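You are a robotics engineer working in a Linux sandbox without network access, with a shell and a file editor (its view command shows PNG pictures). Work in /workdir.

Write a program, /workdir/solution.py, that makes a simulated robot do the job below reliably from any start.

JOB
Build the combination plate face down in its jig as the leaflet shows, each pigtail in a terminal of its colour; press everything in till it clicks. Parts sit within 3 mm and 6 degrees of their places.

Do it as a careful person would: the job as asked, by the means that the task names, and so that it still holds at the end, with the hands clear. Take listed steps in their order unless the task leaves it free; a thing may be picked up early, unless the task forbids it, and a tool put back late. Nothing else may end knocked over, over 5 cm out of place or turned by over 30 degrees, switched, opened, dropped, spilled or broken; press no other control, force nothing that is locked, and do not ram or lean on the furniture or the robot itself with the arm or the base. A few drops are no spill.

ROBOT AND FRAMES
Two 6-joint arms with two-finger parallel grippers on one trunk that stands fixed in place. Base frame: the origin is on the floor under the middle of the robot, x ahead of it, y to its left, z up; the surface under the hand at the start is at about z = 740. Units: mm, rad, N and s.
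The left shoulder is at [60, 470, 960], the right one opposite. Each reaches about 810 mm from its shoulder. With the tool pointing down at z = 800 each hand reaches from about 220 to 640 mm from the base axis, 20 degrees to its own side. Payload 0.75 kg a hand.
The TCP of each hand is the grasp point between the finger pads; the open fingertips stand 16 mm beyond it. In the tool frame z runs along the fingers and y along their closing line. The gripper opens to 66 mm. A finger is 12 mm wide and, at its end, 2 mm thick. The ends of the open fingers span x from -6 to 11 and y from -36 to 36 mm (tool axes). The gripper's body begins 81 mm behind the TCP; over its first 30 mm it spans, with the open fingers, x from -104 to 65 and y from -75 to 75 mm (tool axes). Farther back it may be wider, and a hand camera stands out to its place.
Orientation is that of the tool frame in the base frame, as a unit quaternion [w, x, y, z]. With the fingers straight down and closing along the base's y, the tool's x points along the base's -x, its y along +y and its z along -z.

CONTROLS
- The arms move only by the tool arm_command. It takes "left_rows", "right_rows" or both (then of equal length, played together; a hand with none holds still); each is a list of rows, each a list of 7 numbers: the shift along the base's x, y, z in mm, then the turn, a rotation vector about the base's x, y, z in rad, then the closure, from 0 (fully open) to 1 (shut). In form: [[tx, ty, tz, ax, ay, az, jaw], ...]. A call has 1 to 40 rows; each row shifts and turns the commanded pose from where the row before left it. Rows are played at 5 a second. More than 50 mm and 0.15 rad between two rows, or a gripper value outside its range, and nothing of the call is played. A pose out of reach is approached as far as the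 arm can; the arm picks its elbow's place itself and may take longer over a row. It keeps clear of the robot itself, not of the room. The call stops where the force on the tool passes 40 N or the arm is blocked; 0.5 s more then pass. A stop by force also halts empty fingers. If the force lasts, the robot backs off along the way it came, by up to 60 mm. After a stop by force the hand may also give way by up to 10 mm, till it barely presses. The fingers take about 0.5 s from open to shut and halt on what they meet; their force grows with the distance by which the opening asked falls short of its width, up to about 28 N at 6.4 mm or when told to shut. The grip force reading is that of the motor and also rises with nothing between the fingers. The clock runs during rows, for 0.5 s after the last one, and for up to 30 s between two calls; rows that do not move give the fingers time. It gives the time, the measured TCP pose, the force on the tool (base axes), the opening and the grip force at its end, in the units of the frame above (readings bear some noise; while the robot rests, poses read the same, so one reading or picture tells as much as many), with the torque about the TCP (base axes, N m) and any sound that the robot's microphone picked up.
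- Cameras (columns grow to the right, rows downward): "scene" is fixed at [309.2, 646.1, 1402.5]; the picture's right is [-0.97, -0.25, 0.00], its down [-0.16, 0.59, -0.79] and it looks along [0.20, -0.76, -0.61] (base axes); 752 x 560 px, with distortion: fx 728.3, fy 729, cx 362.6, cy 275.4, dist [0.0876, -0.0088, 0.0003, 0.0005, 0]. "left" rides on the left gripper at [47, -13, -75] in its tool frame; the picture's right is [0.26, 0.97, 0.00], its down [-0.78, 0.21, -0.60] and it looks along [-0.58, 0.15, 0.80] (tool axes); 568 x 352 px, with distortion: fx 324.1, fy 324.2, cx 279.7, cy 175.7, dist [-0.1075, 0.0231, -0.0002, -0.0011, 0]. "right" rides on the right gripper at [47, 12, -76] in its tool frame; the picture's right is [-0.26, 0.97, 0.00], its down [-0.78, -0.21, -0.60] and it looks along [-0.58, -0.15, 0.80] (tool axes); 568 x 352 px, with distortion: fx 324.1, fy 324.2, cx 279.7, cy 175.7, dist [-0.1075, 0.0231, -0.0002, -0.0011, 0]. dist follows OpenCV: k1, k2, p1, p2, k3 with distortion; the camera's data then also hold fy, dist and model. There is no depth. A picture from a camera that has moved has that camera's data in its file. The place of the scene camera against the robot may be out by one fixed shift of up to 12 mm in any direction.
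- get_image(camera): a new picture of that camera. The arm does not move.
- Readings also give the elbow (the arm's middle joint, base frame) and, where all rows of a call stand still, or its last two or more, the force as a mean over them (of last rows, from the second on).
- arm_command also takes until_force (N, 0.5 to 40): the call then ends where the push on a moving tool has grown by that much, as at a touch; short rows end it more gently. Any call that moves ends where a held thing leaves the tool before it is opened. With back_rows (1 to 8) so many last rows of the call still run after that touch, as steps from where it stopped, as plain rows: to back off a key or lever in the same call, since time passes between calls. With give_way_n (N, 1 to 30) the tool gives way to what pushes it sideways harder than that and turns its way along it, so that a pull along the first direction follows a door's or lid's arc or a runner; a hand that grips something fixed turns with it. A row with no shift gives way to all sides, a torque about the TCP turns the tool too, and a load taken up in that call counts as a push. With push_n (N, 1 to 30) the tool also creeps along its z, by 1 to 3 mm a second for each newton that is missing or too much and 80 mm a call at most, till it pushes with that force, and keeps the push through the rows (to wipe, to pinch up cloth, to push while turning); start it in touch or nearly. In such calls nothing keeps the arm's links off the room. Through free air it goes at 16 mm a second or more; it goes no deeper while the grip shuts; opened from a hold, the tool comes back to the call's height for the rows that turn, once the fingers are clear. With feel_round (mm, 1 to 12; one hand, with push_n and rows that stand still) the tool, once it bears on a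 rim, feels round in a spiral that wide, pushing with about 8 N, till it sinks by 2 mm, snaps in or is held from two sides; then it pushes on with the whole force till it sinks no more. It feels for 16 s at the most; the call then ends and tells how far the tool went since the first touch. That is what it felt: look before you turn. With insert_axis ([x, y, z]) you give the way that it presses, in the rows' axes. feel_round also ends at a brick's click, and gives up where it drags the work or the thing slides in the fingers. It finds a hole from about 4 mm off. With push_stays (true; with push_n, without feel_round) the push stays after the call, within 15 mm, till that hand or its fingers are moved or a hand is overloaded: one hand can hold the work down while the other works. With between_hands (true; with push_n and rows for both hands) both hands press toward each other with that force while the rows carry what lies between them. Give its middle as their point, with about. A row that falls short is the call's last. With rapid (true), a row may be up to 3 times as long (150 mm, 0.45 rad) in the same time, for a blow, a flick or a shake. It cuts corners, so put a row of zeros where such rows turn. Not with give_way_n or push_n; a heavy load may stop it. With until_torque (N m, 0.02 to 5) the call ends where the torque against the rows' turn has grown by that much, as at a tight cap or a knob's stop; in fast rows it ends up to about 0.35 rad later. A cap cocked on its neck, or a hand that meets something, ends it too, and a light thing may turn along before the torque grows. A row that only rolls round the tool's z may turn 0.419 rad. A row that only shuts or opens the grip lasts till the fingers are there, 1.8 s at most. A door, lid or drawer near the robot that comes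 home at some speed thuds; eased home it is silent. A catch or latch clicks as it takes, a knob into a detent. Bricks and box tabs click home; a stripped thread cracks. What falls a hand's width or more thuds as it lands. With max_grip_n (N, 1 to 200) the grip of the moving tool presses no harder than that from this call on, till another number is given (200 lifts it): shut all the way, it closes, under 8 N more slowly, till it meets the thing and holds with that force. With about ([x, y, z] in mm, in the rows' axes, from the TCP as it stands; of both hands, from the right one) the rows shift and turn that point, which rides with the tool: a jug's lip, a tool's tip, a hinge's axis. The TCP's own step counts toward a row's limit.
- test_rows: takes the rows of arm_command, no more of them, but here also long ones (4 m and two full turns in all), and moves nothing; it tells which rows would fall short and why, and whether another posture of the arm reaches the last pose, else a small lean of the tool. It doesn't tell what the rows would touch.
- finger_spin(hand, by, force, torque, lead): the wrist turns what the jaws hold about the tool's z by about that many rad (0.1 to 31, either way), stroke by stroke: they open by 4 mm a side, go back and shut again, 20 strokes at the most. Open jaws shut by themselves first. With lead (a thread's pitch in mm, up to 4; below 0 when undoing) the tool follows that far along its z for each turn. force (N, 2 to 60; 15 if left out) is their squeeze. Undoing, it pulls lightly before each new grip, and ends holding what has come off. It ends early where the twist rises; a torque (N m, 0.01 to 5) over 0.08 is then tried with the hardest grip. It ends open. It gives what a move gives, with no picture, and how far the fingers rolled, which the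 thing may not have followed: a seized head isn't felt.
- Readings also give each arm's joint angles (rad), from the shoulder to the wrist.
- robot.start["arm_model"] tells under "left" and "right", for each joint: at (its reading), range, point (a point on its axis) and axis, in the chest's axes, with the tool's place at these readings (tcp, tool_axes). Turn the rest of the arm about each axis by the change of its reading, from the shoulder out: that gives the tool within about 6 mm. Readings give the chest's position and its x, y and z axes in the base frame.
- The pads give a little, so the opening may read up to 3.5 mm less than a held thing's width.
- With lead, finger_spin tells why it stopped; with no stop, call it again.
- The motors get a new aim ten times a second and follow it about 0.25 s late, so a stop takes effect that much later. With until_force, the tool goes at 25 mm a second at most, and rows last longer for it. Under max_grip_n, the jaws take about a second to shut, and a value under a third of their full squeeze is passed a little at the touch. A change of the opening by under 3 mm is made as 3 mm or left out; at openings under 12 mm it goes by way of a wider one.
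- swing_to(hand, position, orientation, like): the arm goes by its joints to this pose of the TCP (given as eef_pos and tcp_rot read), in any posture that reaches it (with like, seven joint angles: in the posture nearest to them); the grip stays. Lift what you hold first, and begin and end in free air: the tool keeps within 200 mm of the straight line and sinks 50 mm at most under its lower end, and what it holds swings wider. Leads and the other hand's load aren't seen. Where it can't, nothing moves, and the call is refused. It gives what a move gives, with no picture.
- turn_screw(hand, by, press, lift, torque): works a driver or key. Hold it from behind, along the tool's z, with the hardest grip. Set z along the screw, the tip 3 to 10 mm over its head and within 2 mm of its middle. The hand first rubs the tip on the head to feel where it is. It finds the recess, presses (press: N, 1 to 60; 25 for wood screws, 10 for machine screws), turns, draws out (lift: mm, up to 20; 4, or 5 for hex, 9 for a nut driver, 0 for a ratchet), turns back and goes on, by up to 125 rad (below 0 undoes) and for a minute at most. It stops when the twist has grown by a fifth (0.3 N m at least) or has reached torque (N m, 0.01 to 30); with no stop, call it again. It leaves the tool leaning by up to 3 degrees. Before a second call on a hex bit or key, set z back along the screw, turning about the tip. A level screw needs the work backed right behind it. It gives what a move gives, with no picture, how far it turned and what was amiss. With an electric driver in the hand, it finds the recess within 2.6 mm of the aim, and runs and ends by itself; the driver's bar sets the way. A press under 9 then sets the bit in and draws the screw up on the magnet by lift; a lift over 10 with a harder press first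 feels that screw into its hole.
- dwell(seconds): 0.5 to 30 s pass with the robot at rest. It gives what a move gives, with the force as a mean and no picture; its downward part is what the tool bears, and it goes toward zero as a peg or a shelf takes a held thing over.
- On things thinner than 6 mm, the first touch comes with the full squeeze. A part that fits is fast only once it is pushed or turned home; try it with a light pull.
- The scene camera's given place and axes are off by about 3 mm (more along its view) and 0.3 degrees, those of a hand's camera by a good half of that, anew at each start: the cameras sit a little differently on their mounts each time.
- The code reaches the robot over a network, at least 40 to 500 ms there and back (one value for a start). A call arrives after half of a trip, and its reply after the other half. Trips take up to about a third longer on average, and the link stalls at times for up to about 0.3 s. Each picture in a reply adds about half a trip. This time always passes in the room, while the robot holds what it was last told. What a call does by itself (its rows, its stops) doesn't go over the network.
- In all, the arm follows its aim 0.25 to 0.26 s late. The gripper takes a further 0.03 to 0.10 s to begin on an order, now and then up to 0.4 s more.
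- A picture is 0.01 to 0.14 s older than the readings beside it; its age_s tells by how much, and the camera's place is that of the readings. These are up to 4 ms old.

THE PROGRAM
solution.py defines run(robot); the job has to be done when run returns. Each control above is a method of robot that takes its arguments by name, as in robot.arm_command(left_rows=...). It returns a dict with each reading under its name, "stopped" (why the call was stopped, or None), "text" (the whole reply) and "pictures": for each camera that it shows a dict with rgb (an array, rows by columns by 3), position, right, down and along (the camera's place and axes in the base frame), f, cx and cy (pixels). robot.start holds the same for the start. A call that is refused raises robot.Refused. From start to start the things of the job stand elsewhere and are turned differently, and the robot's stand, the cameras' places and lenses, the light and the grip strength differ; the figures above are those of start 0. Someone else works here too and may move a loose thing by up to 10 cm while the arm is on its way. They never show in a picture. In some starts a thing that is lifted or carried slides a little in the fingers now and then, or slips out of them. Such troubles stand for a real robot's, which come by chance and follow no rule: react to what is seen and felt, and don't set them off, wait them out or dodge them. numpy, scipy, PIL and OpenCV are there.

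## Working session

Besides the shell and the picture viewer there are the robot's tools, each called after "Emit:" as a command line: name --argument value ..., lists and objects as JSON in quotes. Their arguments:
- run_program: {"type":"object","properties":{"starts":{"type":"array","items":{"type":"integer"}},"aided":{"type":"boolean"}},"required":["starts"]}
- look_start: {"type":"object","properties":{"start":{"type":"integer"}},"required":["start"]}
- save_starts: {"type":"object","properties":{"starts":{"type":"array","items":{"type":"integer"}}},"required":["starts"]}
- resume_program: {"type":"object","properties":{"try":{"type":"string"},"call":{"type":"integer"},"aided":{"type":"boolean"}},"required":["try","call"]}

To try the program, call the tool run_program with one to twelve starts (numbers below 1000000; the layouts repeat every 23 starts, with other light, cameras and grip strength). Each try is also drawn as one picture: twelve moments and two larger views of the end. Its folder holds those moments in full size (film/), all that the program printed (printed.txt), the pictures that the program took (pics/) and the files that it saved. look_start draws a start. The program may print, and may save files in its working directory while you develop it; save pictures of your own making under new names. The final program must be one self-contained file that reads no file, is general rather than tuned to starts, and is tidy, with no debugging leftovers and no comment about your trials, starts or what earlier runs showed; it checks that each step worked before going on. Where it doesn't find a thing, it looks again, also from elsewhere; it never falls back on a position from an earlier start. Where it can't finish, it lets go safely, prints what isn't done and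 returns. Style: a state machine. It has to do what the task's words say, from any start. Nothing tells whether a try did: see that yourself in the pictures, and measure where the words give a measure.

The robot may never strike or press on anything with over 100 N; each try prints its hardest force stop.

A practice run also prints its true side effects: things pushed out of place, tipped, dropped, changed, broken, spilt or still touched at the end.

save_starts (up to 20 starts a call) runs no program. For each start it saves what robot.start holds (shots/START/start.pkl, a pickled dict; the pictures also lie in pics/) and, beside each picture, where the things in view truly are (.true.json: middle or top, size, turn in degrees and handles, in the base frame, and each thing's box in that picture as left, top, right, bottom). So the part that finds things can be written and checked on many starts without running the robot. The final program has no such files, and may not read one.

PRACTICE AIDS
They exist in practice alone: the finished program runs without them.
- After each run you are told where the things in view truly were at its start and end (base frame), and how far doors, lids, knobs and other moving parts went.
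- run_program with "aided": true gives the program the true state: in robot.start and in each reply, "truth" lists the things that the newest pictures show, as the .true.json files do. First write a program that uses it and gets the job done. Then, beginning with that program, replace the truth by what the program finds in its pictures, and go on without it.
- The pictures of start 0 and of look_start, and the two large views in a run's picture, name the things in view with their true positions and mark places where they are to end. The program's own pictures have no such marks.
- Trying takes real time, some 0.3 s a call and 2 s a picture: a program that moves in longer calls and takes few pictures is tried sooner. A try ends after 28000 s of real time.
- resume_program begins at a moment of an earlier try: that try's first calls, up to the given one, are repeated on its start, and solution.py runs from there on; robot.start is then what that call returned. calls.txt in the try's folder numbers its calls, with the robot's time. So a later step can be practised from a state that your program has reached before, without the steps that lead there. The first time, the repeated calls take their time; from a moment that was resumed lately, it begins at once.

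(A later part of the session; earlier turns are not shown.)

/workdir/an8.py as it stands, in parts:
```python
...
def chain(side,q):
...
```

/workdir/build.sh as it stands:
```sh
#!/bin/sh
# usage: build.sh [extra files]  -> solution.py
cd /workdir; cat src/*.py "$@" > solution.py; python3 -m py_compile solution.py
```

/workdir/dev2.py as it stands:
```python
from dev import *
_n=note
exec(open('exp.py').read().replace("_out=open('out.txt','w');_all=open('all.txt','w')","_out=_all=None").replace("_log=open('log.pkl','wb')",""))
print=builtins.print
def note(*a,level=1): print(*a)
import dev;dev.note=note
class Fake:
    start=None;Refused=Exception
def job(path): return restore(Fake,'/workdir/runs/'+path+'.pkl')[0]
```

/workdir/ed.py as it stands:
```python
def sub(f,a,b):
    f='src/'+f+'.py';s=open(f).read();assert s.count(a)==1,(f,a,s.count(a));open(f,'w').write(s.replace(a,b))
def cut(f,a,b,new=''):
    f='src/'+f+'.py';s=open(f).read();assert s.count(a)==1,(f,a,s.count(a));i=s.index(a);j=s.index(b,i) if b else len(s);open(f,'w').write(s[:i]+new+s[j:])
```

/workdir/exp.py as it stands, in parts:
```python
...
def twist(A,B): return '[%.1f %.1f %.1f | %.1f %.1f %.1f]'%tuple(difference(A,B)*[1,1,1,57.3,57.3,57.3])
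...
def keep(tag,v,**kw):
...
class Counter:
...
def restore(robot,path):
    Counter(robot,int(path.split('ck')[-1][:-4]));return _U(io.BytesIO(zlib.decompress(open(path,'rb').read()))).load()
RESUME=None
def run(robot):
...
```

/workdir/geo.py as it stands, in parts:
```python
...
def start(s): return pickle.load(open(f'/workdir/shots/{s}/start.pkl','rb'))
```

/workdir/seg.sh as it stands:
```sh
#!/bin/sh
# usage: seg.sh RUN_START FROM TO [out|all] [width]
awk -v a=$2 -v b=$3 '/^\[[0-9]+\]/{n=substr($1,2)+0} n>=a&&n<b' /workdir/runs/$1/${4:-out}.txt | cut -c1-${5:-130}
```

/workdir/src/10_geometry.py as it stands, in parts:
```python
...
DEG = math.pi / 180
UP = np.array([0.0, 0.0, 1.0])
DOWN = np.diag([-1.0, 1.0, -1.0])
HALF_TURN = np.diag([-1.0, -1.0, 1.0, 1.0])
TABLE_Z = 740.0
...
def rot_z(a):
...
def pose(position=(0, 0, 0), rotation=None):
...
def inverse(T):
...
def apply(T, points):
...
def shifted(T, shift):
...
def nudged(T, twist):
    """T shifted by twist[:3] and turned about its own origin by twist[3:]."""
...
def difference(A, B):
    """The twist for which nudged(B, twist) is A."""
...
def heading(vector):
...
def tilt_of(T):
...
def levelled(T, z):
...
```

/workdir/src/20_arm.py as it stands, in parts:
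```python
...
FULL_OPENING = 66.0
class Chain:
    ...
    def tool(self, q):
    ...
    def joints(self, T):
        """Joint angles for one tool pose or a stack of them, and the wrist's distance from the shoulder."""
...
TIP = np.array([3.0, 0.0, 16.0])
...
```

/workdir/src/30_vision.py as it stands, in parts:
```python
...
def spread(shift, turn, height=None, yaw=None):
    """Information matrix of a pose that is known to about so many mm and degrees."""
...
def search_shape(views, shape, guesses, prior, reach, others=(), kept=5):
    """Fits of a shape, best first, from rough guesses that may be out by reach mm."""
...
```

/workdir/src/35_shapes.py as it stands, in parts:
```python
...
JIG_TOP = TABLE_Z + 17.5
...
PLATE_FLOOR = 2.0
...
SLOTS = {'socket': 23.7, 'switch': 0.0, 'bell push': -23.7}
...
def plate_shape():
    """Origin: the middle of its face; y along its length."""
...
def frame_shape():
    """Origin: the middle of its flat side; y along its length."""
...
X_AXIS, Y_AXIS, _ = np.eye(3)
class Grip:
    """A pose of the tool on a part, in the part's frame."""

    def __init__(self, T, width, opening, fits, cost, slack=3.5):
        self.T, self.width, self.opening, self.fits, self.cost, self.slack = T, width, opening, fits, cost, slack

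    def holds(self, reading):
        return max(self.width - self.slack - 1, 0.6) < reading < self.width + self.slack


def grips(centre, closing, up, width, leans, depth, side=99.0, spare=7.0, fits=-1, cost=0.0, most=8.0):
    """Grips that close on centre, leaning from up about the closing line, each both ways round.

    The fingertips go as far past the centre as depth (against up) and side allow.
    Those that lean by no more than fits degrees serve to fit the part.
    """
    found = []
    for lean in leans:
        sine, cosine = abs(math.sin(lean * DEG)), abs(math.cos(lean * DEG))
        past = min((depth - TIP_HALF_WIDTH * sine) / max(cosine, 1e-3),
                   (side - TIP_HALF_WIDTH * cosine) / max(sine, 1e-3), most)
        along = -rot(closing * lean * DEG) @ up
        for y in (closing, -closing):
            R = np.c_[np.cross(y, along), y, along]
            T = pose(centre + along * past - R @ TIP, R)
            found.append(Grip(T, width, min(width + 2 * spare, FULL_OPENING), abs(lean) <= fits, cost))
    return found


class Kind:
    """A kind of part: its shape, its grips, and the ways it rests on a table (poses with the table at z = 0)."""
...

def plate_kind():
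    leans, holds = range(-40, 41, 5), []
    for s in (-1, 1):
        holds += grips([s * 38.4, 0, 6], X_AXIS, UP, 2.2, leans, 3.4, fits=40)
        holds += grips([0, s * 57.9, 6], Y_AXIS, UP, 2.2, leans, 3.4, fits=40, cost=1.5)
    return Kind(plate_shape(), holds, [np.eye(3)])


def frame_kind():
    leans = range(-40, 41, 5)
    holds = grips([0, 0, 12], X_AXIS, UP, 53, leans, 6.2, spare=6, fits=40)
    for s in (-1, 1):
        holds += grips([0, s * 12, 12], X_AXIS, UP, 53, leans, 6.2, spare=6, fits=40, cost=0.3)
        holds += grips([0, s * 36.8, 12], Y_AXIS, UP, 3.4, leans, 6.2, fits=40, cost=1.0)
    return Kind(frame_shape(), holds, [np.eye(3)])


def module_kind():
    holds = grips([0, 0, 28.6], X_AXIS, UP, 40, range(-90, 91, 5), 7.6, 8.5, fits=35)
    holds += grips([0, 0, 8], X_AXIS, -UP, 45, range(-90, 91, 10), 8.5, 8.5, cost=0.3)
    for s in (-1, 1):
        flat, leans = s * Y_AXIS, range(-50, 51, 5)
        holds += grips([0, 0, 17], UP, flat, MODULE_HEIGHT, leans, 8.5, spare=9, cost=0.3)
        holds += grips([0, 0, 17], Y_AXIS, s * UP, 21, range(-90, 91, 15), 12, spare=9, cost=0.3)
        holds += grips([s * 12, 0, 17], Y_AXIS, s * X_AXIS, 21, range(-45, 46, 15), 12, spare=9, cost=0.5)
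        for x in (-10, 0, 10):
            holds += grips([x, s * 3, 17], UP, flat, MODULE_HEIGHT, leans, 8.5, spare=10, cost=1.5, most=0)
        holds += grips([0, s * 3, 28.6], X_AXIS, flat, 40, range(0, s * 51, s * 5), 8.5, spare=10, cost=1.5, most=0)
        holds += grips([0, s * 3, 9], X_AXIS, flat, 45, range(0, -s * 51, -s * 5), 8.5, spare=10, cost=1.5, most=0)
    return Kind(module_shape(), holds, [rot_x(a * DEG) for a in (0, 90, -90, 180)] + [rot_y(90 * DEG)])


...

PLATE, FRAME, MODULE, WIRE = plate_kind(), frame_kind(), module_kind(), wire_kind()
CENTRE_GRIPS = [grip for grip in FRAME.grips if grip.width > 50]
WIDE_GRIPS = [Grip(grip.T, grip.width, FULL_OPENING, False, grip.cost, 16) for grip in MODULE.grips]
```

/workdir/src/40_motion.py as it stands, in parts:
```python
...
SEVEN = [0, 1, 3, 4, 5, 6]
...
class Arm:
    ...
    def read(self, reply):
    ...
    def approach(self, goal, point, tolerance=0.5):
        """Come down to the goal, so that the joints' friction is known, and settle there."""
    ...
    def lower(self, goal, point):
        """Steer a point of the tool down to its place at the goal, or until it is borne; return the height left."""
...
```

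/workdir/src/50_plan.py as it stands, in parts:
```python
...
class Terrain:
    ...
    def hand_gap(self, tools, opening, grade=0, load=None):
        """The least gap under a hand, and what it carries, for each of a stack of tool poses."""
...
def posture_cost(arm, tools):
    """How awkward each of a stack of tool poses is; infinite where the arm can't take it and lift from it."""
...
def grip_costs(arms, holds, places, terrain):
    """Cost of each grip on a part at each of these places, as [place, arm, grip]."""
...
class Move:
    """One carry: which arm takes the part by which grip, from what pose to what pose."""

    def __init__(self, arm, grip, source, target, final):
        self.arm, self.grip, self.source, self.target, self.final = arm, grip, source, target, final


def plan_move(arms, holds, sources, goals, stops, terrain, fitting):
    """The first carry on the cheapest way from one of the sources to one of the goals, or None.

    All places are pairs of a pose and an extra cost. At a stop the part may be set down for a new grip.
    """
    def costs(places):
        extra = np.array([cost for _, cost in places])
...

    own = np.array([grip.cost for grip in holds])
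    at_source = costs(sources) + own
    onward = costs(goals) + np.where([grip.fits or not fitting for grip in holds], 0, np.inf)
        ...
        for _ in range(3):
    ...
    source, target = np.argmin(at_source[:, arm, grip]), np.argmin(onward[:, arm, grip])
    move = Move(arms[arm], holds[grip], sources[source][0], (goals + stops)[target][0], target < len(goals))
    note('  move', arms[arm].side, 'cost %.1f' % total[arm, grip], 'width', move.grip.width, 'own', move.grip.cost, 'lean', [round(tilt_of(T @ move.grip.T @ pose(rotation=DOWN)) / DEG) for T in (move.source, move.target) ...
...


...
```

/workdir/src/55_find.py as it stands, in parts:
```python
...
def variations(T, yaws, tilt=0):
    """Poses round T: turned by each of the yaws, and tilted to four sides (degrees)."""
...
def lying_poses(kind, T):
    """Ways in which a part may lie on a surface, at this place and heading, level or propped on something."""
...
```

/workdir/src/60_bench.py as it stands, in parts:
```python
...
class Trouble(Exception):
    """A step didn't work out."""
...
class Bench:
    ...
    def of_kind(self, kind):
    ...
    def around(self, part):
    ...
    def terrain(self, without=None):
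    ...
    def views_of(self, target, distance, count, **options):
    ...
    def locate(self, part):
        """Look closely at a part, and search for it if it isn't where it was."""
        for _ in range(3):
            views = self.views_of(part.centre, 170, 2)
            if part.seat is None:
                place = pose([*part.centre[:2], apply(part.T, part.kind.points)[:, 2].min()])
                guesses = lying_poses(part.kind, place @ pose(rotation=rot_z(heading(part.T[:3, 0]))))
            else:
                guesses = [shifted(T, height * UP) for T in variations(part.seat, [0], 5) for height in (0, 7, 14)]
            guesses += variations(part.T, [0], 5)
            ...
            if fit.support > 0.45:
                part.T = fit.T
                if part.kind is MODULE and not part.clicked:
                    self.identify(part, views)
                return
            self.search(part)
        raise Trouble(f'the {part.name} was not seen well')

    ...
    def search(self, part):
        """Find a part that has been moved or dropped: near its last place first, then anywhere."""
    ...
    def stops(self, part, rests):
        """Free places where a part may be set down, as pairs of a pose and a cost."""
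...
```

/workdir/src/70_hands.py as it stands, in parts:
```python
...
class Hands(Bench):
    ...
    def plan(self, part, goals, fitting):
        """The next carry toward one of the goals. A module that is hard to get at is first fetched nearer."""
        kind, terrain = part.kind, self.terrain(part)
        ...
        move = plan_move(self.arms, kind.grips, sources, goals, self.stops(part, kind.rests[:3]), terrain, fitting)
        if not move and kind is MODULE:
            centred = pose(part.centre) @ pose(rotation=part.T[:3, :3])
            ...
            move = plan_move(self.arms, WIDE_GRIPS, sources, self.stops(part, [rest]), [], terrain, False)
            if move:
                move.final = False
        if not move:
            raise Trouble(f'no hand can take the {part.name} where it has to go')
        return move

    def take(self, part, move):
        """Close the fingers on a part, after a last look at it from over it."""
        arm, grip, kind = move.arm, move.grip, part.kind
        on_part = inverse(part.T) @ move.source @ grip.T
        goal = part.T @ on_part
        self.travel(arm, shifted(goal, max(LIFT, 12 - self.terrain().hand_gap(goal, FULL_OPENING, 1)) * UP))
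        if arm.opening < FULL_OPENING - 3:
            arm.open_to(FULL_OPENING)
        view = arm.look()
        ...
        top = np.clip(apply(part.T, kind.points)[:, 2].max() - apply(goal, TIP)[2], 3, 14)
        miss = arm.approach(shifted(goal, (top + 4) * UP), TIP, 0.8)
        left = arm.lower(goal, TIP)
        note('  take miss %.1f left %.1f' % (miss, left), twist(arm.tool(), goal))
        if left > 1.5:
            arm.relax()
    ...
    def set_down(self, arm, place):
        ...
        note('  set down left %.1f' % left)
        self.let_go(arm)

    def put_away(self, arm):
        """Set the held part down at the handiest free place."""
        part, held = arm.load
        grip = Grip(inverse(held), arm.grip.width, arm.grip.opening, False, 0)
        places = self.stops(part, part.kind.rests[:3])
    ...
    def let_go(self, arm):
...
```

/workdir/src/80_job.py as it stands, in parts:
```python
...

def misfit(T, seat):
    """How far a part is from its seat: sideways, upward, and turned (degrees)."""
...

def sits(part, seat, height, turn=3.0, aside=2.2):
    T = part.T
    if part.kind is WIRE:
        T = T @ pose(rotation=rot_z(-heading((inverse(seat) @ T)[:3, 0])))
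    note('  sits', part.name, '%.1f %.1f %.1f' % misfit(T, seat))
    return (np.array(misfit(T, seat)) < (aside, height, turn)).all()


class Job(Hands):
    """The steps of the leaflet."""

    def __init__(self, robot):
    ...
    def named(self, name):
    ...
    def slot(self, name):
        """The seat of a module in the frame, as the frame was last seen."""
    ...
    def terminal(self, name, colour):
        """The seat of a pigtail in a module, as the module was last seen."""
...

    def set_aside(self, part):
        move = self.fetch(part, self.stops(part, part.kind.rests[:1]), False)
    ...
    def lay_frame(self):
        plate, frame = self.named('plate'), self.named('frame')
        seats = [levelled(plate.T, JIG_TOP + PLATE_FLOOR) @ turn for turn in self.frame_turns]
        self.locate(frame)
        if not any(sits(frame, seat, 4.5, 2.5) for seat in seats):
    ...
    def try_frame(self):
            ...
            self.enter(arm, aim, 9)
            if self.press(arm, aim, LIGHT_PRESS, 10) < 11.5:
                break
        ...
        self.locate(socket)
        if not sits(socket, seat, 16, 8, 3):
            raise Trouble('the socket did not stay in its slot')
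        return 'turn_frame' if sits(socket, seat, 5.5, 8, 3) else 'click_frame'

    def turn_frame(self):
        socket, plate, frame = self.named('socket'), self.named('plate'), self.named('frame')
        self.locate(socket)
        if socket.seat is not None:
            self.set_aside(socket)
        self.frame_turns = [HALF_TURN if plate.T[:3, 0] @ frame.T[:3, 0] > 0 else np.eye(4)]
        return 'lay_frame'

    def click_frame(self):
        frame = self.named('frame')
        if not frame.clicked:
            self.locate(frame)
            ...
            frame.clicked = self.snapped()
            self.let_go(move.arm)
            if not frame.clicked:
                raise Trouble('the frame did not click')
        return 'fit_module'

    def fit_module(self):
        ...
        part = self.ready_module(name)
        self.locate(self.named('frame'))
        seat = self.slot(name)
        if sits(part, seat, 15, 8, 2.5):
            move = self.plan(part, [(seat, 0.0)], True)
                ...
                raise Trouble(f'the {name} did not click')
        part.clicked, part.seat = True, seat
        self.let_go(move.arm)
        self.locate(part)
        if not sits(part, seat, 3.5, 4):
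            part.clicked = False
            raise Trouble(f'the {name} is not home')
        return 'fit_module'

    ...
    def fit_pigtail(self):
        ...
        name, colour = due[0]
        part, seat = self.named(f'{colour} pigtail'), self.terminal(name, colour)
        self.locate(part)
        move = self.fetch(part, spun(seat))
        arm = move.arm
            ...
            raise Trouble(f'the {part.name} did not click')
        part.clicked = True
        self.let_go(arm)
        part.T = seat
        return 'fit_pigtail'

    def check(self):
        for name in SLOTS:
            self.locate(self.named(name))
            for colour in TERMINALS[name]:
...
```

```bash
cd /workdir && ./seg.sh 036_start20 222 680 | grep -vE "width [0-9.]+ of|take miss|set down|held"; echo; ./seg.sh 036_start9 201 297 | tail -n 12
```

```text
[222] Step: try frame
  locate module 0.60 n425 [ 353.2 -104.7  751.5] moved [-0.1 0.4 0.3 | 0.3 0.1 0.2]
  move right cost 3.6 width 40 own 0.0 lean [38, 50] True [338.  22. 740.]
  hover 0.79 n210 [0.9 0.6 0.2 | 0.2 -0.9 -0.1]
  locate module 0.68 n396 [340.4  25.  757.5] moved [-0.3 0.4 -0.3 | 0.0 0.1 -0.2]
  rings bell push 0.07, next switch 0.83
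  locate module 0.83 n408 [ 562.6 -297.8  752.3] moved [-1.0 0.3 2.7 | 0.7 0.9 0.4]
  move right cost 3.4 width 40 own 0.0 lean [38, 50] True [300. 100. 740.]
  hover 0.87 n207 [0.5 0.2 0.7 | 0.7 -0.1 -0.1]
  locate module 0.69 n397 [299.  100.2 757.4] moved [-0.6 0.4 0.2 | 0.8 0.6 -0.3]
  rings switch 0.10, next switch 0.47
  locate module 0.83 n416 [ 607.  -119.3  752.2] moved [-0.4 0.3 1.5 | 1.2 -0.4 -0.4]
  move right cost 6.5 width 40 own 1.5 lean [16, 15] True [292. -45. 751.]
  hover 0.82 n234 [0.2 0.2 -1.0 | -0.8 1.1 0.3]
  locate module 0.79 n422 [298.8 -59.9 751.2] moved [-7.1 -5.4 0.0 | -1.2 -0.6 24.3]
  move right cost 3.7 width 40 own 0.0 lean [49, 40] True [300. -60. 740.]
  hover 0.88 n192 [0.5 -0.3 0.8 | 0.5 0.5 0.0]
  locate module 0.78 n402 [299.2 -59.5 757.6] moved [-0.8 0.2 -0.1 | -0.4 0.3 0.0]
  rings socket 0.05, next switch 0.50
  locate frame 0.60 n1765 [489.4  22.4 770.2] moved [-0.0 0.1 0.7 | 0.7 -0.4 -0.1]
  move left cost 0.3 width 40 own 0.0 lean [10, 10] True [490.  46. 760.]
  hover 0.01 n209 [-1.2 2.3 -0.0 | -0.2 -0.1 -0.3]
[384] Trouble: the socket is no longer there
[385] Step: try frame
  locate socket 0.03 n408 [296.8 -57.2 772.5] moved [-2.6 2.4 48.8 | -126.8 126.3 -1.2]
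  locate socket 0.68 n402 [291.8   7.3 757.6] moved [0.1 0.2 -0.5 | 1.0 -0.6 -0.6]
  rings socket 0.08, next switch 0.48
  locate frame 0.58 n1810 [489.4  22.4 769.8] moved [0.0 -0.1 -0.4 | -0.6 0.4 0.2]
  move left cost 0.3 width 40 own 0.0 lean [10, 10] True [489.  46. 760.]
  hover 0.81 n208 [-0.4 0.2 0.3 | -0.1 -0.5 -0.1]
  enter miss 1.6 [-0.8 1.4 19.2 | 1.2 1.0 0.2]
  entered left 9.6 [0.2 -1.5 9.6 | 0.9 1.2 0.2] 2.0
  pressed 4 Fz 2 [9.6] []
  locate socket 0.77 n327 [489.1  44.2 776.1] moved [-0.4 -1.2 -7.5 | -3.4 -1.4 -0.3]
  rings socket 0.14, next switch 0.44
  sits socket 2.6 -0.4 2.5
  sits socket 2.6 -0.4 2.5
[483] Step: turn frame
  locate socket 0.71 n301 [489.4  46.1 775.7] moved [0.5 3.4 -0.4 | 5.1 -0.7 0.5]
  rings socket 0.20, next switch 0.42
  move left cost 1.1 width 40 own 0.0 lean [12, 15] True [300. -60. 740.]
  hover 0.79 n163 [-0.8 -0.3 0.9 | -0.6 1.2 -0.7]
[513] Step: lay frame
  locate frame 0.55 n1882 [488.3  22.3 769.6] moved [-1.0 -0.1 -0.3 | -0.3 -0.6 -0.3]
  sits frame 0.9 2.2 179.8
  move left cost 9.2 width 53 own 0.0 lean [16, 15] False [322. 354. 740.]
  hover 0.56 n1001 [-0.4 0.4 0.8 | 1.1 0.5 0.1]
  locate frame 0.64 n1993 [321.4 353.4 748.2] moved [-0.4 -0.2 -0.1 | 0.4 0.3 0.3]
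  move left cost 1.3 width 3.4 own 1.0 lean [10, 10] True [489.  22. 760.]
  hover 0.68 n768 [-0.0 -0.4 0.4 | -0.1 0.4 0.0]
  enter miss 0.3 [0.0 0.3 12.4 | 0.1 -0.2 -0.1]
  entered left 2.2 [0.7 -0.8 2.2 | 0.2 -0.2 -0.1] 5.9
  locate frame 0.55 n1983 [489.4  20.9 770.1] moved [-0.3 0.1 0.5 | -0.3 -0.2 0.1]
  sits frame 0.8 2.7 0.4
[590] Step: try frame
  locate socket 0.73 n417 [300.1 -60.1 758.4] moved [-0.1 0.0 0.8 | 0.6 0.5 0.5]
  rings socket 0.10, next switch 0.48
  locate frame 0.53 n1973 [489.7  20.8 769.8] moved [0.3 -0.2 -0.3 | -0.1 -0.1 -0.0]
  move left cost 0.3 width 40 own 0.0 lean [10, 10] True [490.  44. 760.]
  hover 0.81 n200 [0.1 -0.4 -0.0 | -1.3 -0.3 -0.5]
  enter miss 0.3 [-0.3 -0.0 13.8 | 0.0 0.6 -0.0]
  entered left 12.4 [-0.2 -0.6 12.4 | -0.2 0.5 -0.0] 7.4
  pressed 11 Fz 12 [12.4 10.3  5.3] []
  locate socket 0.76 n346 [489.6  46.4 781.3] moved [0.4 2.2 -1.3 | 4.6 -0.2 0.2]
  rings socket 0.14, next switch 0.45
  sits socket 3.4 4.9 4.7
[651] Trouble: the socket did not stay in its slot
[652] Step: try frame
  locate socket 0.74 n351 [489.6  46.4 781.5] moved [0.0 0.0 0.2 | 0.1 0.0 0.0]
  rings socket 0.21, next switch 0.42
  locate frame 0.56 n1533 [488.8  21.4 769.8] moved [-0.9 0.6 0.0 | -0.4 0.2 -0.1]
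  move left cost 0.4 width 40 own 0.0 lean [10, 15] True [489.  45. 760.]
  hover 0.76 n174 [-0.4 -0.5 0.3 | -1.0 0.7 -0.5]
[679] Trouble: the fingers missed the socket

  locate module 0.75 n389 [347.5 -58.8 751.9] moved [-0.3 0.3 0.8 | 0.6 -0.2 0.3]
  move right cost 3.9 width 40 own 0.0 lean [40, 50] True [326.  -8. 740.]
  hover 0.85 n207 [1.2 -0.2 -0.6 | -0.3 -0.3 0.0]
  take miss 0.2 left -1.3 [-1.1 -1.5 -1.4 | 0.2 0.2 -0.2]
    width 39.4 of 40
  set down left 0.7
  locate module 0.76 n388 [327.4  -7.8 757.7] moved [0.3 -1.0 -0.0 | -0.2 0.8 -0.5]
  rings socket 0.05, next switch 0.48
  locate frame 0.54 n1971 [489.4  67.4 770.2] moved [-0.2 0.2 0.2 | 0.6 -1.4 -0.0]
  move left cost 0.0 width 40 own 0.0 lean [4, 5] True [490.  91. 760.]
  hover 0.01 n204 [1.7 0.7 0.1 | -0.2 0.2 -0.1]
[296] Trouble: the socket is no longer there
```

```bash
cd /workdir && ./seg.sh 036_start20 652 680 all | tail -n 9; cat > d1.py <<'E'
from dev2 import *
J=job('036_start7/ck168')
fr=J.named('frame');ter=J.terrain(fr);a=J.arms[1]
print(fr.T[:3,3],heading(fr.T[:3,0])/DEG,tilt_of(fr.T)/DEG,fr.T[:3,2])
for g in FRAME.grips:
    T=fr.T@g.T
    q,d=a.chain.joints(inverse(a.base)@T)
    if d<603: print(g.width,g.T[:2,3].round(),round(tilt_of(T@pose(rotation=DOWN))/DEG),q,d.round(),posture_cost(a,T).round(1),np.array([ter.hand_gap(T,o,k) for o,k in ((g.width,0),(g.opening,0),(g.opening,1))]))
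st=J.stops(fr,FRAME.rests);print(len(st),[(T[:2,3],c) for T,c in st[::12]])
h=ter.height;im=cv2.applyColorMap(np.clip((h-TABLE_Z)*3+(h>TABLE_Z)*40,0,255).astype(np.uint8),cv2.COLORMAP_JET)
for p in apply(fr.T,FRAME.points): im[int(p[0]-100),int(p[1]+700)]=255
cv2.imwrite('v/h.png',cv2.resize(im[::-1,::-1][150:800,150:1250],None,fx=.7,fy=.7))
E
python3 d1.py
```

```text
  hover 0.76 n174 [-0.4 -0.5 0.3 | -1.0 0.7 -0.5]
      lower [ -0.54   0.75 -12.15] 1.4
      lower [-1.    1.1  -9.49] 2.1
      lower [-1.41  1.17 -5.81] 2.8
      lower [-1.72  1.43 -2.55] 2.8
      lower [-0.45  0.32  3.03] 1.5
  take miss 0.4 left -3.0 [0.4 -0.2 -3.0 | -0.2 -0.3 0.1]
    width 49.7 of 40
[679] Trouble: the fingers missed the socket
[663.66 125.3  748.87] 17.351050205741654 12.48447580889976 [0.21 0.07 0.98]
3.4 [-11.  37.] 28 [ 0.6   1.29  0.41 -0.41  1.16 -2.13] 602.0 inf [10.4  10.44  2.44]
48 [(array([ 316., -106.]), np.float64(0.7305863360724598)), (array([ 322., -274.]), np.float64(1.030254960643422)), (array([318., 110.]), np.float64(1.1579204779556391)), (array([ 410., -322.]), np.float64(1.3027696618643063))]
```

View /workdir/v/h.png

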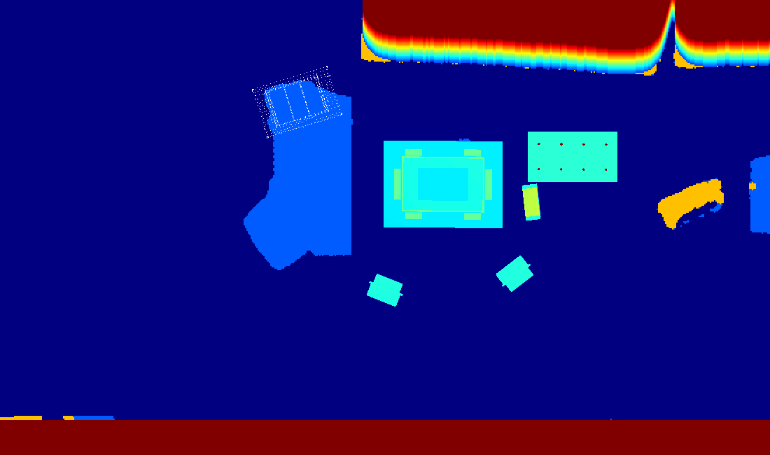

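```bash
cd /workdir && python3 - <<'E'
from ed import *
cut('35_shapes',"def plate_kind():","def module_kind",'''def plate_kind():
    holds = []
    for s in (-1, 1):
        for y, cost in ((0, 0.0), (-24, 1.0), (24, 1.0)):
            holds += grips([s * 38.4, y, 6], X_AXIS, UP, 2.2, range(-55, 56, 5), 3.4, fits=45, cost=cost)
        holds += grips([0, s * 57.9, 6], Y_AXIS, UP, 2.2, range(-50, 51, 5), 3.4, fits=45, cost=1.5)
    return Kind(plate_shape(), holds, [np.eye(3)])


def collar_grips(y, cost):
    return grips([0, y, 12], X_AXIS, UP, 53, range(-55, 56, 5), 6.2, spare=6, fits=45, cost=cost)


def frame_kind():
    holds = list(CENTRE_GRIPS)
    for s in (-1, 1):
        holds += collar_grips(s * 28, 0.8)
        holds += grips([0, s * 36.8, 12], Y_AXIS, UP, 3.4, range(-40, 41, 5), 6.2, fits=40, cost=1.0)
    return Kind(frame_shape(), holds, [np.eye(3)])


''')
sub('35_shapes',"CENTRE_GRIPS = [grip for grip in FRAME.grips if grip.width > 50]\n","")
sub('35_shapes',"PLATE, FRAME, MODULE, WIRE = ","CENTRE_GRIPS = collar_grips(0, 0.0) + collar_grips(-12, 0.3) + collar_grips(12, 0.3)\nPLATE, FRAME, MODULE, WIRE = ")
sub('35_shapes',"range(-90, 91, 5), 7.6, 8.5, fits=35)","range(-90, 91, 5), 7.0, 8.5, fits=45)")
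sub('70_hands',"""        miss = arm.approach(shifted(goal, (top + 4) * UP), TIP, 0.8)
        left = arm.lower(goal, TIP)
        note('  take miss %.1f left %.1f' % (miss, left), twist(arm.tool(), goal))
""","""        for _ in range(3):
            miss = arm.approach(shifted(goal, (top + 4) * UP), TIP, 0.8)
            left = arm.lower(goal, TIP)
            note('  take miss %.1f left %.1f' % (miss, left), twist(arm.tool(), goal))
            if left > -1.6 and np.linalg.norm(arm.miss(goal, TIP)[:2]) < 2.5:
                break
""")
cut('60_bench',"            if part.seat is None:\n","                part.T = fit.T\n",'''            guesses, prior = variations(part.T, [0], 5), spread(4, 5)
            if part.clicked:
                guesses, prior = [part.T], spread(2, 0.4)
            elif part.seat is not None:
                guesses += [shifted(T, height * UP) for T in variations(part.seat, [0], 5) for height in (0, 7, 14)]
            else:
                place = pose([*part.centre[:2], apply(part.T, part.kind.points)[:, 2].min()])
                guesses += lying_poses(part.kind, place @ pose(rotation=rot_z(heading(part.T[:3, 0]))))
            fit = search_shape(views, part.kind.shape, guesses, prior, 8, self.around(part))[0]
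            for view in views: keep('locate ' + part.name, view, P=fit.T)
            note('  locate', part.name, '%.2f n%d' % (fit.support, fit.count), apply(fit.T, part.kind.centre).round(1), 'moved', twist(fit.T, part.T))
            if fit.support > (0.36 if part.kind is FRAME else 0.45):
''')
sub('60_bench',"            self.search(part)\n","            if not part.clicked:\n                self.search(part)\n")
sub('60_bench',"""        for _ in range(3):
            views = self.views_of(part.centre, 170, 2)
""","""        for count in (2, 3, 3):
            views = self.views_of(part.centre, 170, count)
""")
cut('80_job',"def misfit(","class Job",'''def sits(part, seat, height, turn=3.0, aside=2.2):
    """Whether a part lies within so many mm above and beside its seat, and within so many degrees of it."""
    T, centre = part.T, pose(part.kind.centre)
    if part.kind is WIRE:
        T = T @ pose(rotation=rot_z(-heading((inverse(seat) @ T)[:3, 0])))
    miss = difference(T @ centre, seat @ centre)
    note('  sits', part.name, twist(T @ centre, seat @ centre))
    return np.linalg.norm(miss[:2]) < aside and miss[2] < height and np.linalg.norm(miss[3:]) < turn * DEG


''')
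sub('80_job',"""    def set_aside(self""",'''    def locate_build(self):
        """Look at the plate in the jig, and from it place all that has clicked into it."""
        plate = self.named('plate')
        before = levelled(plate.T, JIG_TOP)
        self.locate(plate)
        if not any(sits(plate, self.jig @ turn, 3.0) for turn in (np.eye(4), HALF_TURN)):
            raise Trouble('the plate has left its place in the jig')
        plate.T = levelled(plate.T, JIG_TOP)
        for part in self.parts:
            if part.clicked:
                part.T = part.seat = plate.T @ inverse(before) @ part.T

    def frame_seats(self, turns):
        return [levelled(self.named('plate').T, JIG_TOP + PLATE_FLOOR) @ turn for turn in turns]

    def frame_turn(self):
        """How the frame is turned in the plate."""
        return np.eye(4) if self.named('plate').T[:3, 0] @ self.named('frame').T[:3, 0] > 0 else HALF_TURN

    def set_aside(self''')
sub('80_job',"""        plate, frame = self.named('plate'), self.named('frame')
        seats = [levelled(plate.T, JIG_TOP + PLATE_FLOOR) @ turn for turn in self.frame_turns]
""","""        frame, seats = self.named('frame'), self.frame_seats(self.frame_turns)
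""")
sub('80_job',"LIGHT_PRESS, 10) < 11.5:","LIGHT_PRESS, 11.5) < 11.5:")
sub('80_job',"""        if not sits(socket, seat, 16, 8, 3):
            raise Trouble('the socket did not stay in its slot')
        return 'turn_frame' if sits(socket, seat, 5.5, 8, 3) else 'click_frame'
""","""        if not sits(socket, seat, 16, 12, 4):
            raise Trouble('the socket did not stay in its slot')
        return 'turn_frame' if sits(socket, seat, 3, 12, 4) else 'click_frame'
""")
sub('80_job',"""        socket, plate, frame = self.named('socket'), self.named('plate'), self.named('frame')
        self.locate(socket)
        if socket.seat is not None:
            self.set_aside(socket)
        self.frame_turns = [HALF_TURN if plate.T[:3, 0] @ frame.T[:3, 0] > 0 else np.eye(4)]
""","""        for part in self.of_kind(MODULE):
            if part.seat is not None:
                self.locate(part)
                self.set_aside(part)
        self.frame_turns = [self.frame_turn() @ HALF_TURN]
""")
sub('80_job',"""                raise Trouble('the frame did not click')
""","""                raise Trouble('the frame did not click')
        frame.T = frame.seat = self.frame_seats([self.frame_turn()])[0]
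""")
sub('80_job',"""        self.locate(self.named('frame'))
        seat = self.slot(name)
        if sits(part, seat, 15, 8, 2.5):""","""        self.locate_build()
        seat = self.slot(name)
        if sits(part, seat, 15, 10, 3):""")
sub('80_job',"""        part.clicked, part.seat = True, seat
        self.let_go(move.arm)
        self.locate(part)
        if not sits(part, seat, 3.5, 4):
            part.clicked = False
            raise Trouble(f'the {name} is not home')
""","""        self.let_go(move.arm)
        part.clicked, part.T, part.seat = True, seat, seat
""")
sub('80_job',"""        part, seat = self.named(f'{colour} pigtail'), self.terminal(name, colour)
        self.locate(part)
""","""        self.locate_build()
        part, seat = self.named(f'{colour} pigtail'), self.terminal(name, colour)
        self.locate(part)
""")
sub('80_job',"""        part.clicked = True
        self.let_go(arm)
        part.T = seat
""","""        self.let_go(arm)
        part.clicked, part.T, part.seat = True, seat, seat
""")
sub('80_job',"""    def check(self):
""","""    def check(self):
        self.locate_build()
""")
s=open('exp.py').read();i=s.index('RESUME=None')
open('exp.py','w').write(s[:i]+'''RESUME=[]
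def patch(job,state): return state
def run(robot):
    try:
        if robot.start['time']>0:
            def age(p):
                j=restore(robot,'/workdir/runs/'+p+'.pkl')[0];return abs(max(a.reply['time'] for a in j.arms)-robot.start['time'])+sum(100*np.abs(a.q-np.array(robot.start[a.side+'_joint angles'])[SEVEN]).max() for a in j.arms)
            job,state=restore(robot,'/workdir/runs/'+min(RESUME,key=age)+'.pkl');job.run(patch(job,state))
        else: Job(Counter(robot)).run()
    except Exception: note(traceback.format_exc())
''')
E
cat > res.py <<'E'
RESUME=['036_start9/ck697']
def patch(job,state):
    for n in SLOTS: p=job.named(n);p.clicked=True
    f=job.named('frame');f.T=f.seat=job.frame_seats([job.frame_turn()])[0]
    for n in SLOTS: p=job.named(n);p.T=p.seat=job.slot(n)
    return state
E
./build.sh exp.py res.py; python3 - <<'E'
from dev2 import *
J=job('036_start7/ck168');fr=J.named('frame');J.plan(fr,[(T,0.) for T in J.frame_seats(J.frame_turns)],True)
J=job('036_start12/ck471');s=J.named('socket');J.plan(s,[(J.slot('socket'),0.)],True)
E
```

```text
Traceback (most recent call last):
  File "<stdin>", line 2, in <module>
  File "sol", line 1617, in plan
dev.Trouble: no hand can take the frame where it has to go
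```

Emit:
resume_program --try "036_start9" --call 697

```text
start 9: the program ran to its end; ended at 1556 s after 256 calls; force stops 0; side effects: none; picture: runs/037_start9/film.png
truly, at the start (base frame, mm): white face plate middle [377.0, 196.0, 753.0], turned 158.0 degrees; black module frame middle [597.0, 317.0, 759.0], turned -46.0 degrees; white socket module middle [348.0, -57.0, 751.0], turned -10.0 degrees; cream switch module middle [324.0, 72.0, 751.0], turned -81.0 degrees; grey bell push module middle [397.0, 95.0, 751.0], turned -48.0 degrees; blue pigtail middle [548.0, -68.0, 788.0], turned -90.0 degrees; green pigtail middle [549.0, -100.0, 788.0], turned -90.0 degrees; red pigtail middle [511.0, -67.0, 788.0], turned -90.0 degrees; black pigtail middle [548.0, -132.0, 788.0], turned -90.0 degrees; brown pigtail middle [511.0, -98.0, 788.0], turned -90.0 degrees; yellow pigtail middle [547.0, -164.0, 788.0], turned -90.0 degrees; white pigtail middle [512.0, -132.0, 788.0], turned -90.0 degrees; third blue terminal lever middle [443.0, -264.0, 776.0], turned to 60.0 degrees (shut 0.0, open 60.0); third orange terminal lever middle [460.0, -256.0, 776.0], turned to 60.0 degrees (shut 0.0, open 60.0); second blue terminal lever middle [452.0, -282.0, 776.0], turned to 60.0 degrees (shut 0.0, open 60.0); second orange terminal lever middle [469.0, -274.0, 776.0], turned to 60.0 degrees (shut 0.0, open 60.0)
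truly, at the end (base frame, mm): white face plate middle [490.0, 70.0, 762.0], turned 90.0 degrees; black module frame middle [490.0, 70.0, 768.0], turned -90.0 degrees; white socket module middle [489.0, 94.0, 775.0], turned -90.0 degrees; cream switch module middle [489.0, 70.0, 775.0], turned -90.0 degrees; grey bell push module middle [490.0, 46.0, 775.0], turned -90.0 degrees; blue pigtail middle [502.0, 94.0, 819.0], turned -40.0 degrees; green pigtail middle [489.0, 94.0, 819.0], turned -35.0 degrees; red pigtail middle [476.0, 94.0, 819.0], turned -40.0 degrees; black pigtail middle [548.0, -132.0, 788.0], turned -90.0 degrees; brown pigtail middle [511.0, -98.0, 788.0], turned -90.0 degrees; yellow pigtail middle [547.0, -164.0, 788.0], turned -90.0 degrees; white pigtail middle [512.0, -132.0, 788.0], turned -90.0 degrees; lever-terminal switch middle [460.0, -278.0, 754.0], turned -65.0 degrees; blue bridge lead middle [408.0, -640.0, 765.0], turned -90.0 degrees; triple switch leaflet middle [749.0, -470.0, 873.0], turned -90.0 degrees
truly, parts that move: third blue terminal lever turns from 0 (shut) to 60 (open) degrees: 60 at the start, 60 to 60 on the way, 60 at the end; third orange terminal lever turns from 0 (shut) to 60 (open) degrees: 60 at the start, 60 to 60 on the way, 60 at the end; second blue terminal lever turns from 0 (shut) to 60 (open) degrees: 60 at the start, 60 to 60 on the way, 60 at the end; second orange terminal lever turns from 0 (shut) to 60 (open) degrees: 60 at the start, 60 to 60 on the way, 60 at the end; first orange terminal lever turns from 0 (shut) to 60 (open) degrees: 60 at the start, 60 to 60 on the way, 60 at the end; first blue terminal lever turns from 0 (shut) to 60 (open) degrees: 60 at the start, 60 to 60 on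 the way, 60 at the end
```

```bash
cd /workdir; grep -vE "width [0-9.]+ of" runs/037_start9/out.txt | cut -c1-130 | head -90; cat > d1.py <<'E'
from dev2 import *
J=job('036_start7/ck168')
fr=J.named('frame');ter=J.terrain(fr);a=J.arms[1]
st=J.stops(fr,FRAME.rests);cs=grip_costs(J.arms,FRAME.grips,[T for T,_ in st],ter)[:,1].reshape(4,12,-1).min(1)
for k,g in enumerate(FRAME.grips):
    T=fr.T@g.T
    q,d=a.chain.joints(inverse(a.base)@T)
    if d<599: print(g.width,g.T[:2,3].round(),round(tilt_of(T@pose(rotation=DOWN))/DEG),q,d.round(),posture_cost(a,T).round(1),np.array([ter.hand_gap(T,o,k) for o,k in ((g.width,0),(g.opening,0),(g.opening,1))]),cs[:,k])
E
python3 d1.py
```

```text
[697] Step: fit module
[697] Step: read pigtails
[708] Step: fit pigtail
  locate plate 0.95 n573 [489.5  67.9 763. ] moved [0.1 -0.7 0.1 | -0.2 -0.0 0.1]
  sits plate [-0.3 0.0 1.1 | -0.2 -0.1 0.0]
  locate blue pigtail 0.88 n98 [547.2 -70.6 788.7] moved [-0.4 -0.1 0.6 | -0.4 0.2 -0.2]
  move right cost 3.3 width 3.5 own 1.0 lean [40, 40] True [503.  92. 780.]
  hover 0.70 n39 [-0.1 0.5 -0.1 | 0.1 0.0 -0.0]
  take miss 0.6 left 0.3 [0.5 -0.4 0.3 | -0.0 0.1 0.1]
  held 0.92 n103 [0.6 0.3 0.5 | 0.2 -0.3 -0.1] dist 201
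  held 0.93 n104 [0.2 0.4 -4.6 | 0.6 -0.5 0.0] dist 209
  held 0.95 n100 [-0.5 0.3 1.9 | -0.3 0.5 0.2] dist 212
  enter miss 0.4 [-0.1 0.4 17.0 | -0.6 0.4 0.1]
  entered left 2.2 [-1.0 -0.1 2.2 | -0.4 0.7 0.2] 2.2
      (773 arm_command: None / snap)
  pressed 13 Fz 14 [ 2.2 -1.  -1.2 -2.2] ['snap']
[777] Step: fit pigtail
  locate plate 0.82 n664 [490.5  68.4 763.1] moved [1.1 0.5 1.3 | 0.2 -0.3 -0.1]
  sits plate [0.7 0.5 1.3 | 0.2 -0.3 -0.0]
  locate green pigtail 0.85 n91 [ 547.9 -102.4  787.7] moved [-0.7 0.6 -0.1 | 0.1 0.9 -0.1]
  move right cost 4.1 width 3.5 own 1.0 lean [38, 40] True [491.  92. 780.]
  hover 0.85 n50 [0.3 0.1 -0.0 | 0.4 0.2 -0.0]
  take miss 0.7 left -0.2 [-0.2 -0.3 -0.2 | 0.1 0.0 0.2]
  held 0.97 n103 [1.4 -0.0 1.8 | 0.9 -1.8 -0.2] dist 201
  held 0.95 n98 [-0.5 0.7 0.5 | 0.2 0.2 0.2] dist 209
  enter miss 0.3 [0.2 -0.1 13.5 | -0.9 0.4 -0.2]
  entered left 2.4 [1.2 1.6 2.4 | -0.8 -0.0 0.2] 6.4
      (832 arm_command: None / snap)
  pressed 13 Fz 12 [2.4 2.2 2.3 1.2] ['snap']
[836] Step: fit pigtail
  locate plate 0.88 n607 [489.6  68.3 763.2] moved [-1.0 -0.1 1.4 | 0.2 -0.1 0.4]
  sits plate [-0.2 0.4 1.4 | 0.2 -0.1 0.4]
  locate red pigtail 0.84 n106 [509.7 -69.6 788.5] moved [-0.3 0.3 0.5 | 0.1 -0.5 0.1]
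  move left cost 1.9 width 3.5 own 0.0 lean [36, 35] True [477.  92. 780.]
  hover 0.89 n86 [0.2 -0.6 -0.3 | -0.1 0.1 0.0]
  take miss 0.6 left -0.3 [-1.3 -2.4 -0.4 | -0.2 -0.4 -0.0]
  take miss 0.5 left -2.0 [0.8 -0.4 -2.0 | -0.2 0.2 0.1]
  take miss 0.3 left -1.8 [0.8 0.3 -1.7 | 1.2 0.7 -0.1]
  held 0.91 n89 [2.0 0.1 2.6 | 0.4 -2.8 0.0] dist 213
  held 0.89 n87 [-0.0 0.0 0.4 | -0.2 0.1 -0.0] dist 217
  enter miss 0.3 [0.3 -0.0 19.1 | -0.6 0.2 0.0]
  entered left 2.2 [-0.5 0.2 2.2 | -0.2 0.5 -0.1] 3.1
      (916 arm_command: None / snap)
  pressed 17 Fz 14 [2.2 2.4 2.2 2.2 2.1 1. ] ['snap']
[920] Step: fit pigtail
  locate plate 0.87 n520 [489.8  67.3 760.6] moved [0.5 -1.0 -1.2 | -0.2 -3.6 -0.1]
  sits plate [-0.0 -0.6 -1.2 | -0.2 -3.6 0.3]
  sits plate [-0.0 -0.6 -1.2 | 5.7 -0.3 -179.7]
[929] Trouble: the plate has left its place in the jig
[930] Step: fit pigtail
  locate plate 0.85 n496 [489.9  67.2 760.6] moved [0.1 -0.2 0.0 | -0.1 0.4 -0.1]
  sits plate [0.1 -0.7 -1.2 | -0.3 -3.1 0.2]
  sits plate [0.1 -0.7 -1.2 | 5.0 -0.5 -179.8]
[936] Trouble: the plate has left its place in the jig
[937] Step: fit pigtail
  locate plate 0.83 n500 [490.   67.3 760.9] moved [0.1 0.2 0.2 | 0.0 -0.4 0.1]
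  sits plate [0.1 -0.6 -1.0 | -0.3 -3.6 0.3]
  sits plate [0.1 -0.6 -1.0 | 5.6 -0.5 -179.6]
[943] Trouble: the plate has left its place in the jig
[944] Step: fit pigtail
  locate plate 0.86 n533 [489.6  67.1 760.6] moved [-0.3 -0.1 -0.2 | 0.5 -0.1 -0.1]
  sits plate [-0.2 -0.7 -1.2 | 0.2 -3.6 0.2]
  sits plate [-0.2 -0.7 -1.2 | 5.7 0.3 -179.7]
[950] Trouble: the plate has left its place in the jig
53 [ 0. 39.] 56 [ 0.24  1.31  0.6   1.07  1.06 -1.38] 594.0 inf [ 3.27  6.98 -5.59] [3.08  inf 2.25  inf]
53 [ 0. 43.] 56 [0.24 1.3  0.63 1.08 1.06 1.73] 592.0 inf [-12.28 -12.28 -12.28] [inf inf inf inf]
53 [ 0. 42.] 51 [0.25 1.33 0.5  0.94 1.11 1.87] 599.0 inf [ 0.24  0.24 -5.59] [inf inf inf inf]
```

```bash
cd /workdir && python3 - <<'E'
from ed import *
sub('35_shapes','''    """A pose of the tool on a part, in the part's frame."""

    def __init__(self, T, width, opening, fits, cost, slack=3.5):
        self.T, self.width, self.opening, self.fits, self.cost, self.slack = T, width, opening, fits, cost, slack
''','''    """A pose of the tool on a part, and the point that it closes on, in the part's frame."""

    def __init__(self, T, centre, width, opening, fits, cost, slack=3.5):
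        self.T, self.centre, self.width, self.opening = T, tuple(centre), width, opening
        self.fits, self.cost, self.slack = fits, cost, slack
''')
sub('35_shapes',"found.append(Grip(T, width,","found.append(Grip(T, centre, width,")
sub('35_shapes',"WIDE_GRIPS = [Grip(grip.T, grip.width, FULL_OPENING, False, grip.cost, 16) for grip in MODULE.grips]\n",'''

def skew_grips(kind):
    """Sets of grips that turn the part into line as they close: (pivot, grips, greatest skew in degrees)."""
    if kind is MODULE:
        return [(kind.centre, [Grip(g.T, g.centre, g.width, FULL_OPENING, False, g.cost, 16) for g in kind.grips], 45)]
    walls = [grip for grip in kind.grips if grip.width < 5 and kind is not WIRE]
    return [(centre, list(group), 30) for centre, group in itertools.groupby(walls, lambda grip: grip.centre)]
''')
sub('50_plan',"""    def __init__(self, arm, grip, source, target, final):
        self.arm, self.grip, self.source, self.target, self.final = arm, grip, source, target, final
""","""    def __init__(self, arm, grip, source, target, final, cost):
        self.arm, self.grip, self.source, self.target, self.final, self.cost = arm, grip, source, target, final, cost
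""")
sub('50_plan',"    move = Move(arms[arm], holds[grip], sources[source][0], (goals + stops)[target][0], target < len(goals))","    move = Move(arms[arm], holds[grip], sources[source][0], (goals + stops)[target][0], target < len(goals),\n                total[arm, grip])")
sub('50_plan','''    own = np.array([grip.cost for grip in holds])
''','''    if not goals:
        return None
    own = np.array([grip.cost for grip in holds])
''')
cut('70_hands',"        if not move and kind is MODULE:","    def take(",'''        if move:
            return move
        stops, moves = self.stops(part, sorted(kind.rests, key=lambda T: -T[2, :3] @ part.T[2, :3])[:1]), []
        for pivot, holds, most in skew_grips(kind):
            sources = [(nudged(part.T @ pose(pivot), np.r_[np.zeros(5), a * DEG]) @ inverse(pose(pivot)), abs(a) / 10)
                       for a in range(-most, most + 1, 5)]
            moves.append(plan_move(self.arms, holds, sources, stops, [], terrain, False))
        move = min(filter(None, moves), key=lambda move: move.cost, default=None)
        if not move:
            raise Trouble(f'no hand can take the {part.name} where it has to go')
        move.final = False
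        return move

''')
sub('70_hands',"A module that is hard to get at","A part that is hard to get at")
sub('70_hands',"grip = Grip(inverse(held), arm.grip.width,","grip = Grip(inverse(held), arm.grip.centre, arm.grip.width,")
sub('80_job',"        frame.T = frame.seat = self.frame_seats([self.frame_turn()])[0]\n","""        frame.T = frame.seat = self.frame_seats([self.frame_turn()])[0]
        plate.clicked, plate.T = True, levelled(plate.T, JIG_TOP)
""")
sub('80_job',"""        frame = self.named('frame')
        if not frame.clicked:""","""        plate, frame = self.named('plate'), self.named('frame')
        if not frame.clicked:""")
E
./build.sh exp.py; python3 - <<'E'
from dev2 import *
J=job('036_start7/ck168');fr=J.named('frame');J.plan(fr,[(T,0.) for T in J.frame_seats(J.frame_turns)],True)
J=job('036_start12/ck471');s=J.named('socket');J.plan(s,[(J.slot('socket'),0.)],True)
E
cat > sm.sh <<'E'
#!/bin/sh
# summary of a batch: sm.sh 038
for d in /workdir/runs/$1_start*; do echo "== ${d##*/}: $(grep -E "Step|Trouble|Traceback|Error|done" $d/out.txt | cut -c1-80 | sed 's/Step: //; s/fit pigtail/P/; s/fit module/M/; s/Trouble: /!/' | awk '/!|Err|Trace/{printf "%s; ",$0;next}{n=$1;$1="";printf "%s;",$0}END{print n}' | sed 's/ look round; lay plate; lay frame; try frame;/ ok4;/; s/read pigtails/read/' | cut -c1-${2:-600})"; done
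E
chmod +x sm.sh
```

```text
  move left cost 5.7 width 3.4 own 1.0 lean [28, 40] True [ 316. -106.  740.]
  move left cost 7.6 width 40 own 0.0 lean [1, 0] False [314.  16. 740.]
```

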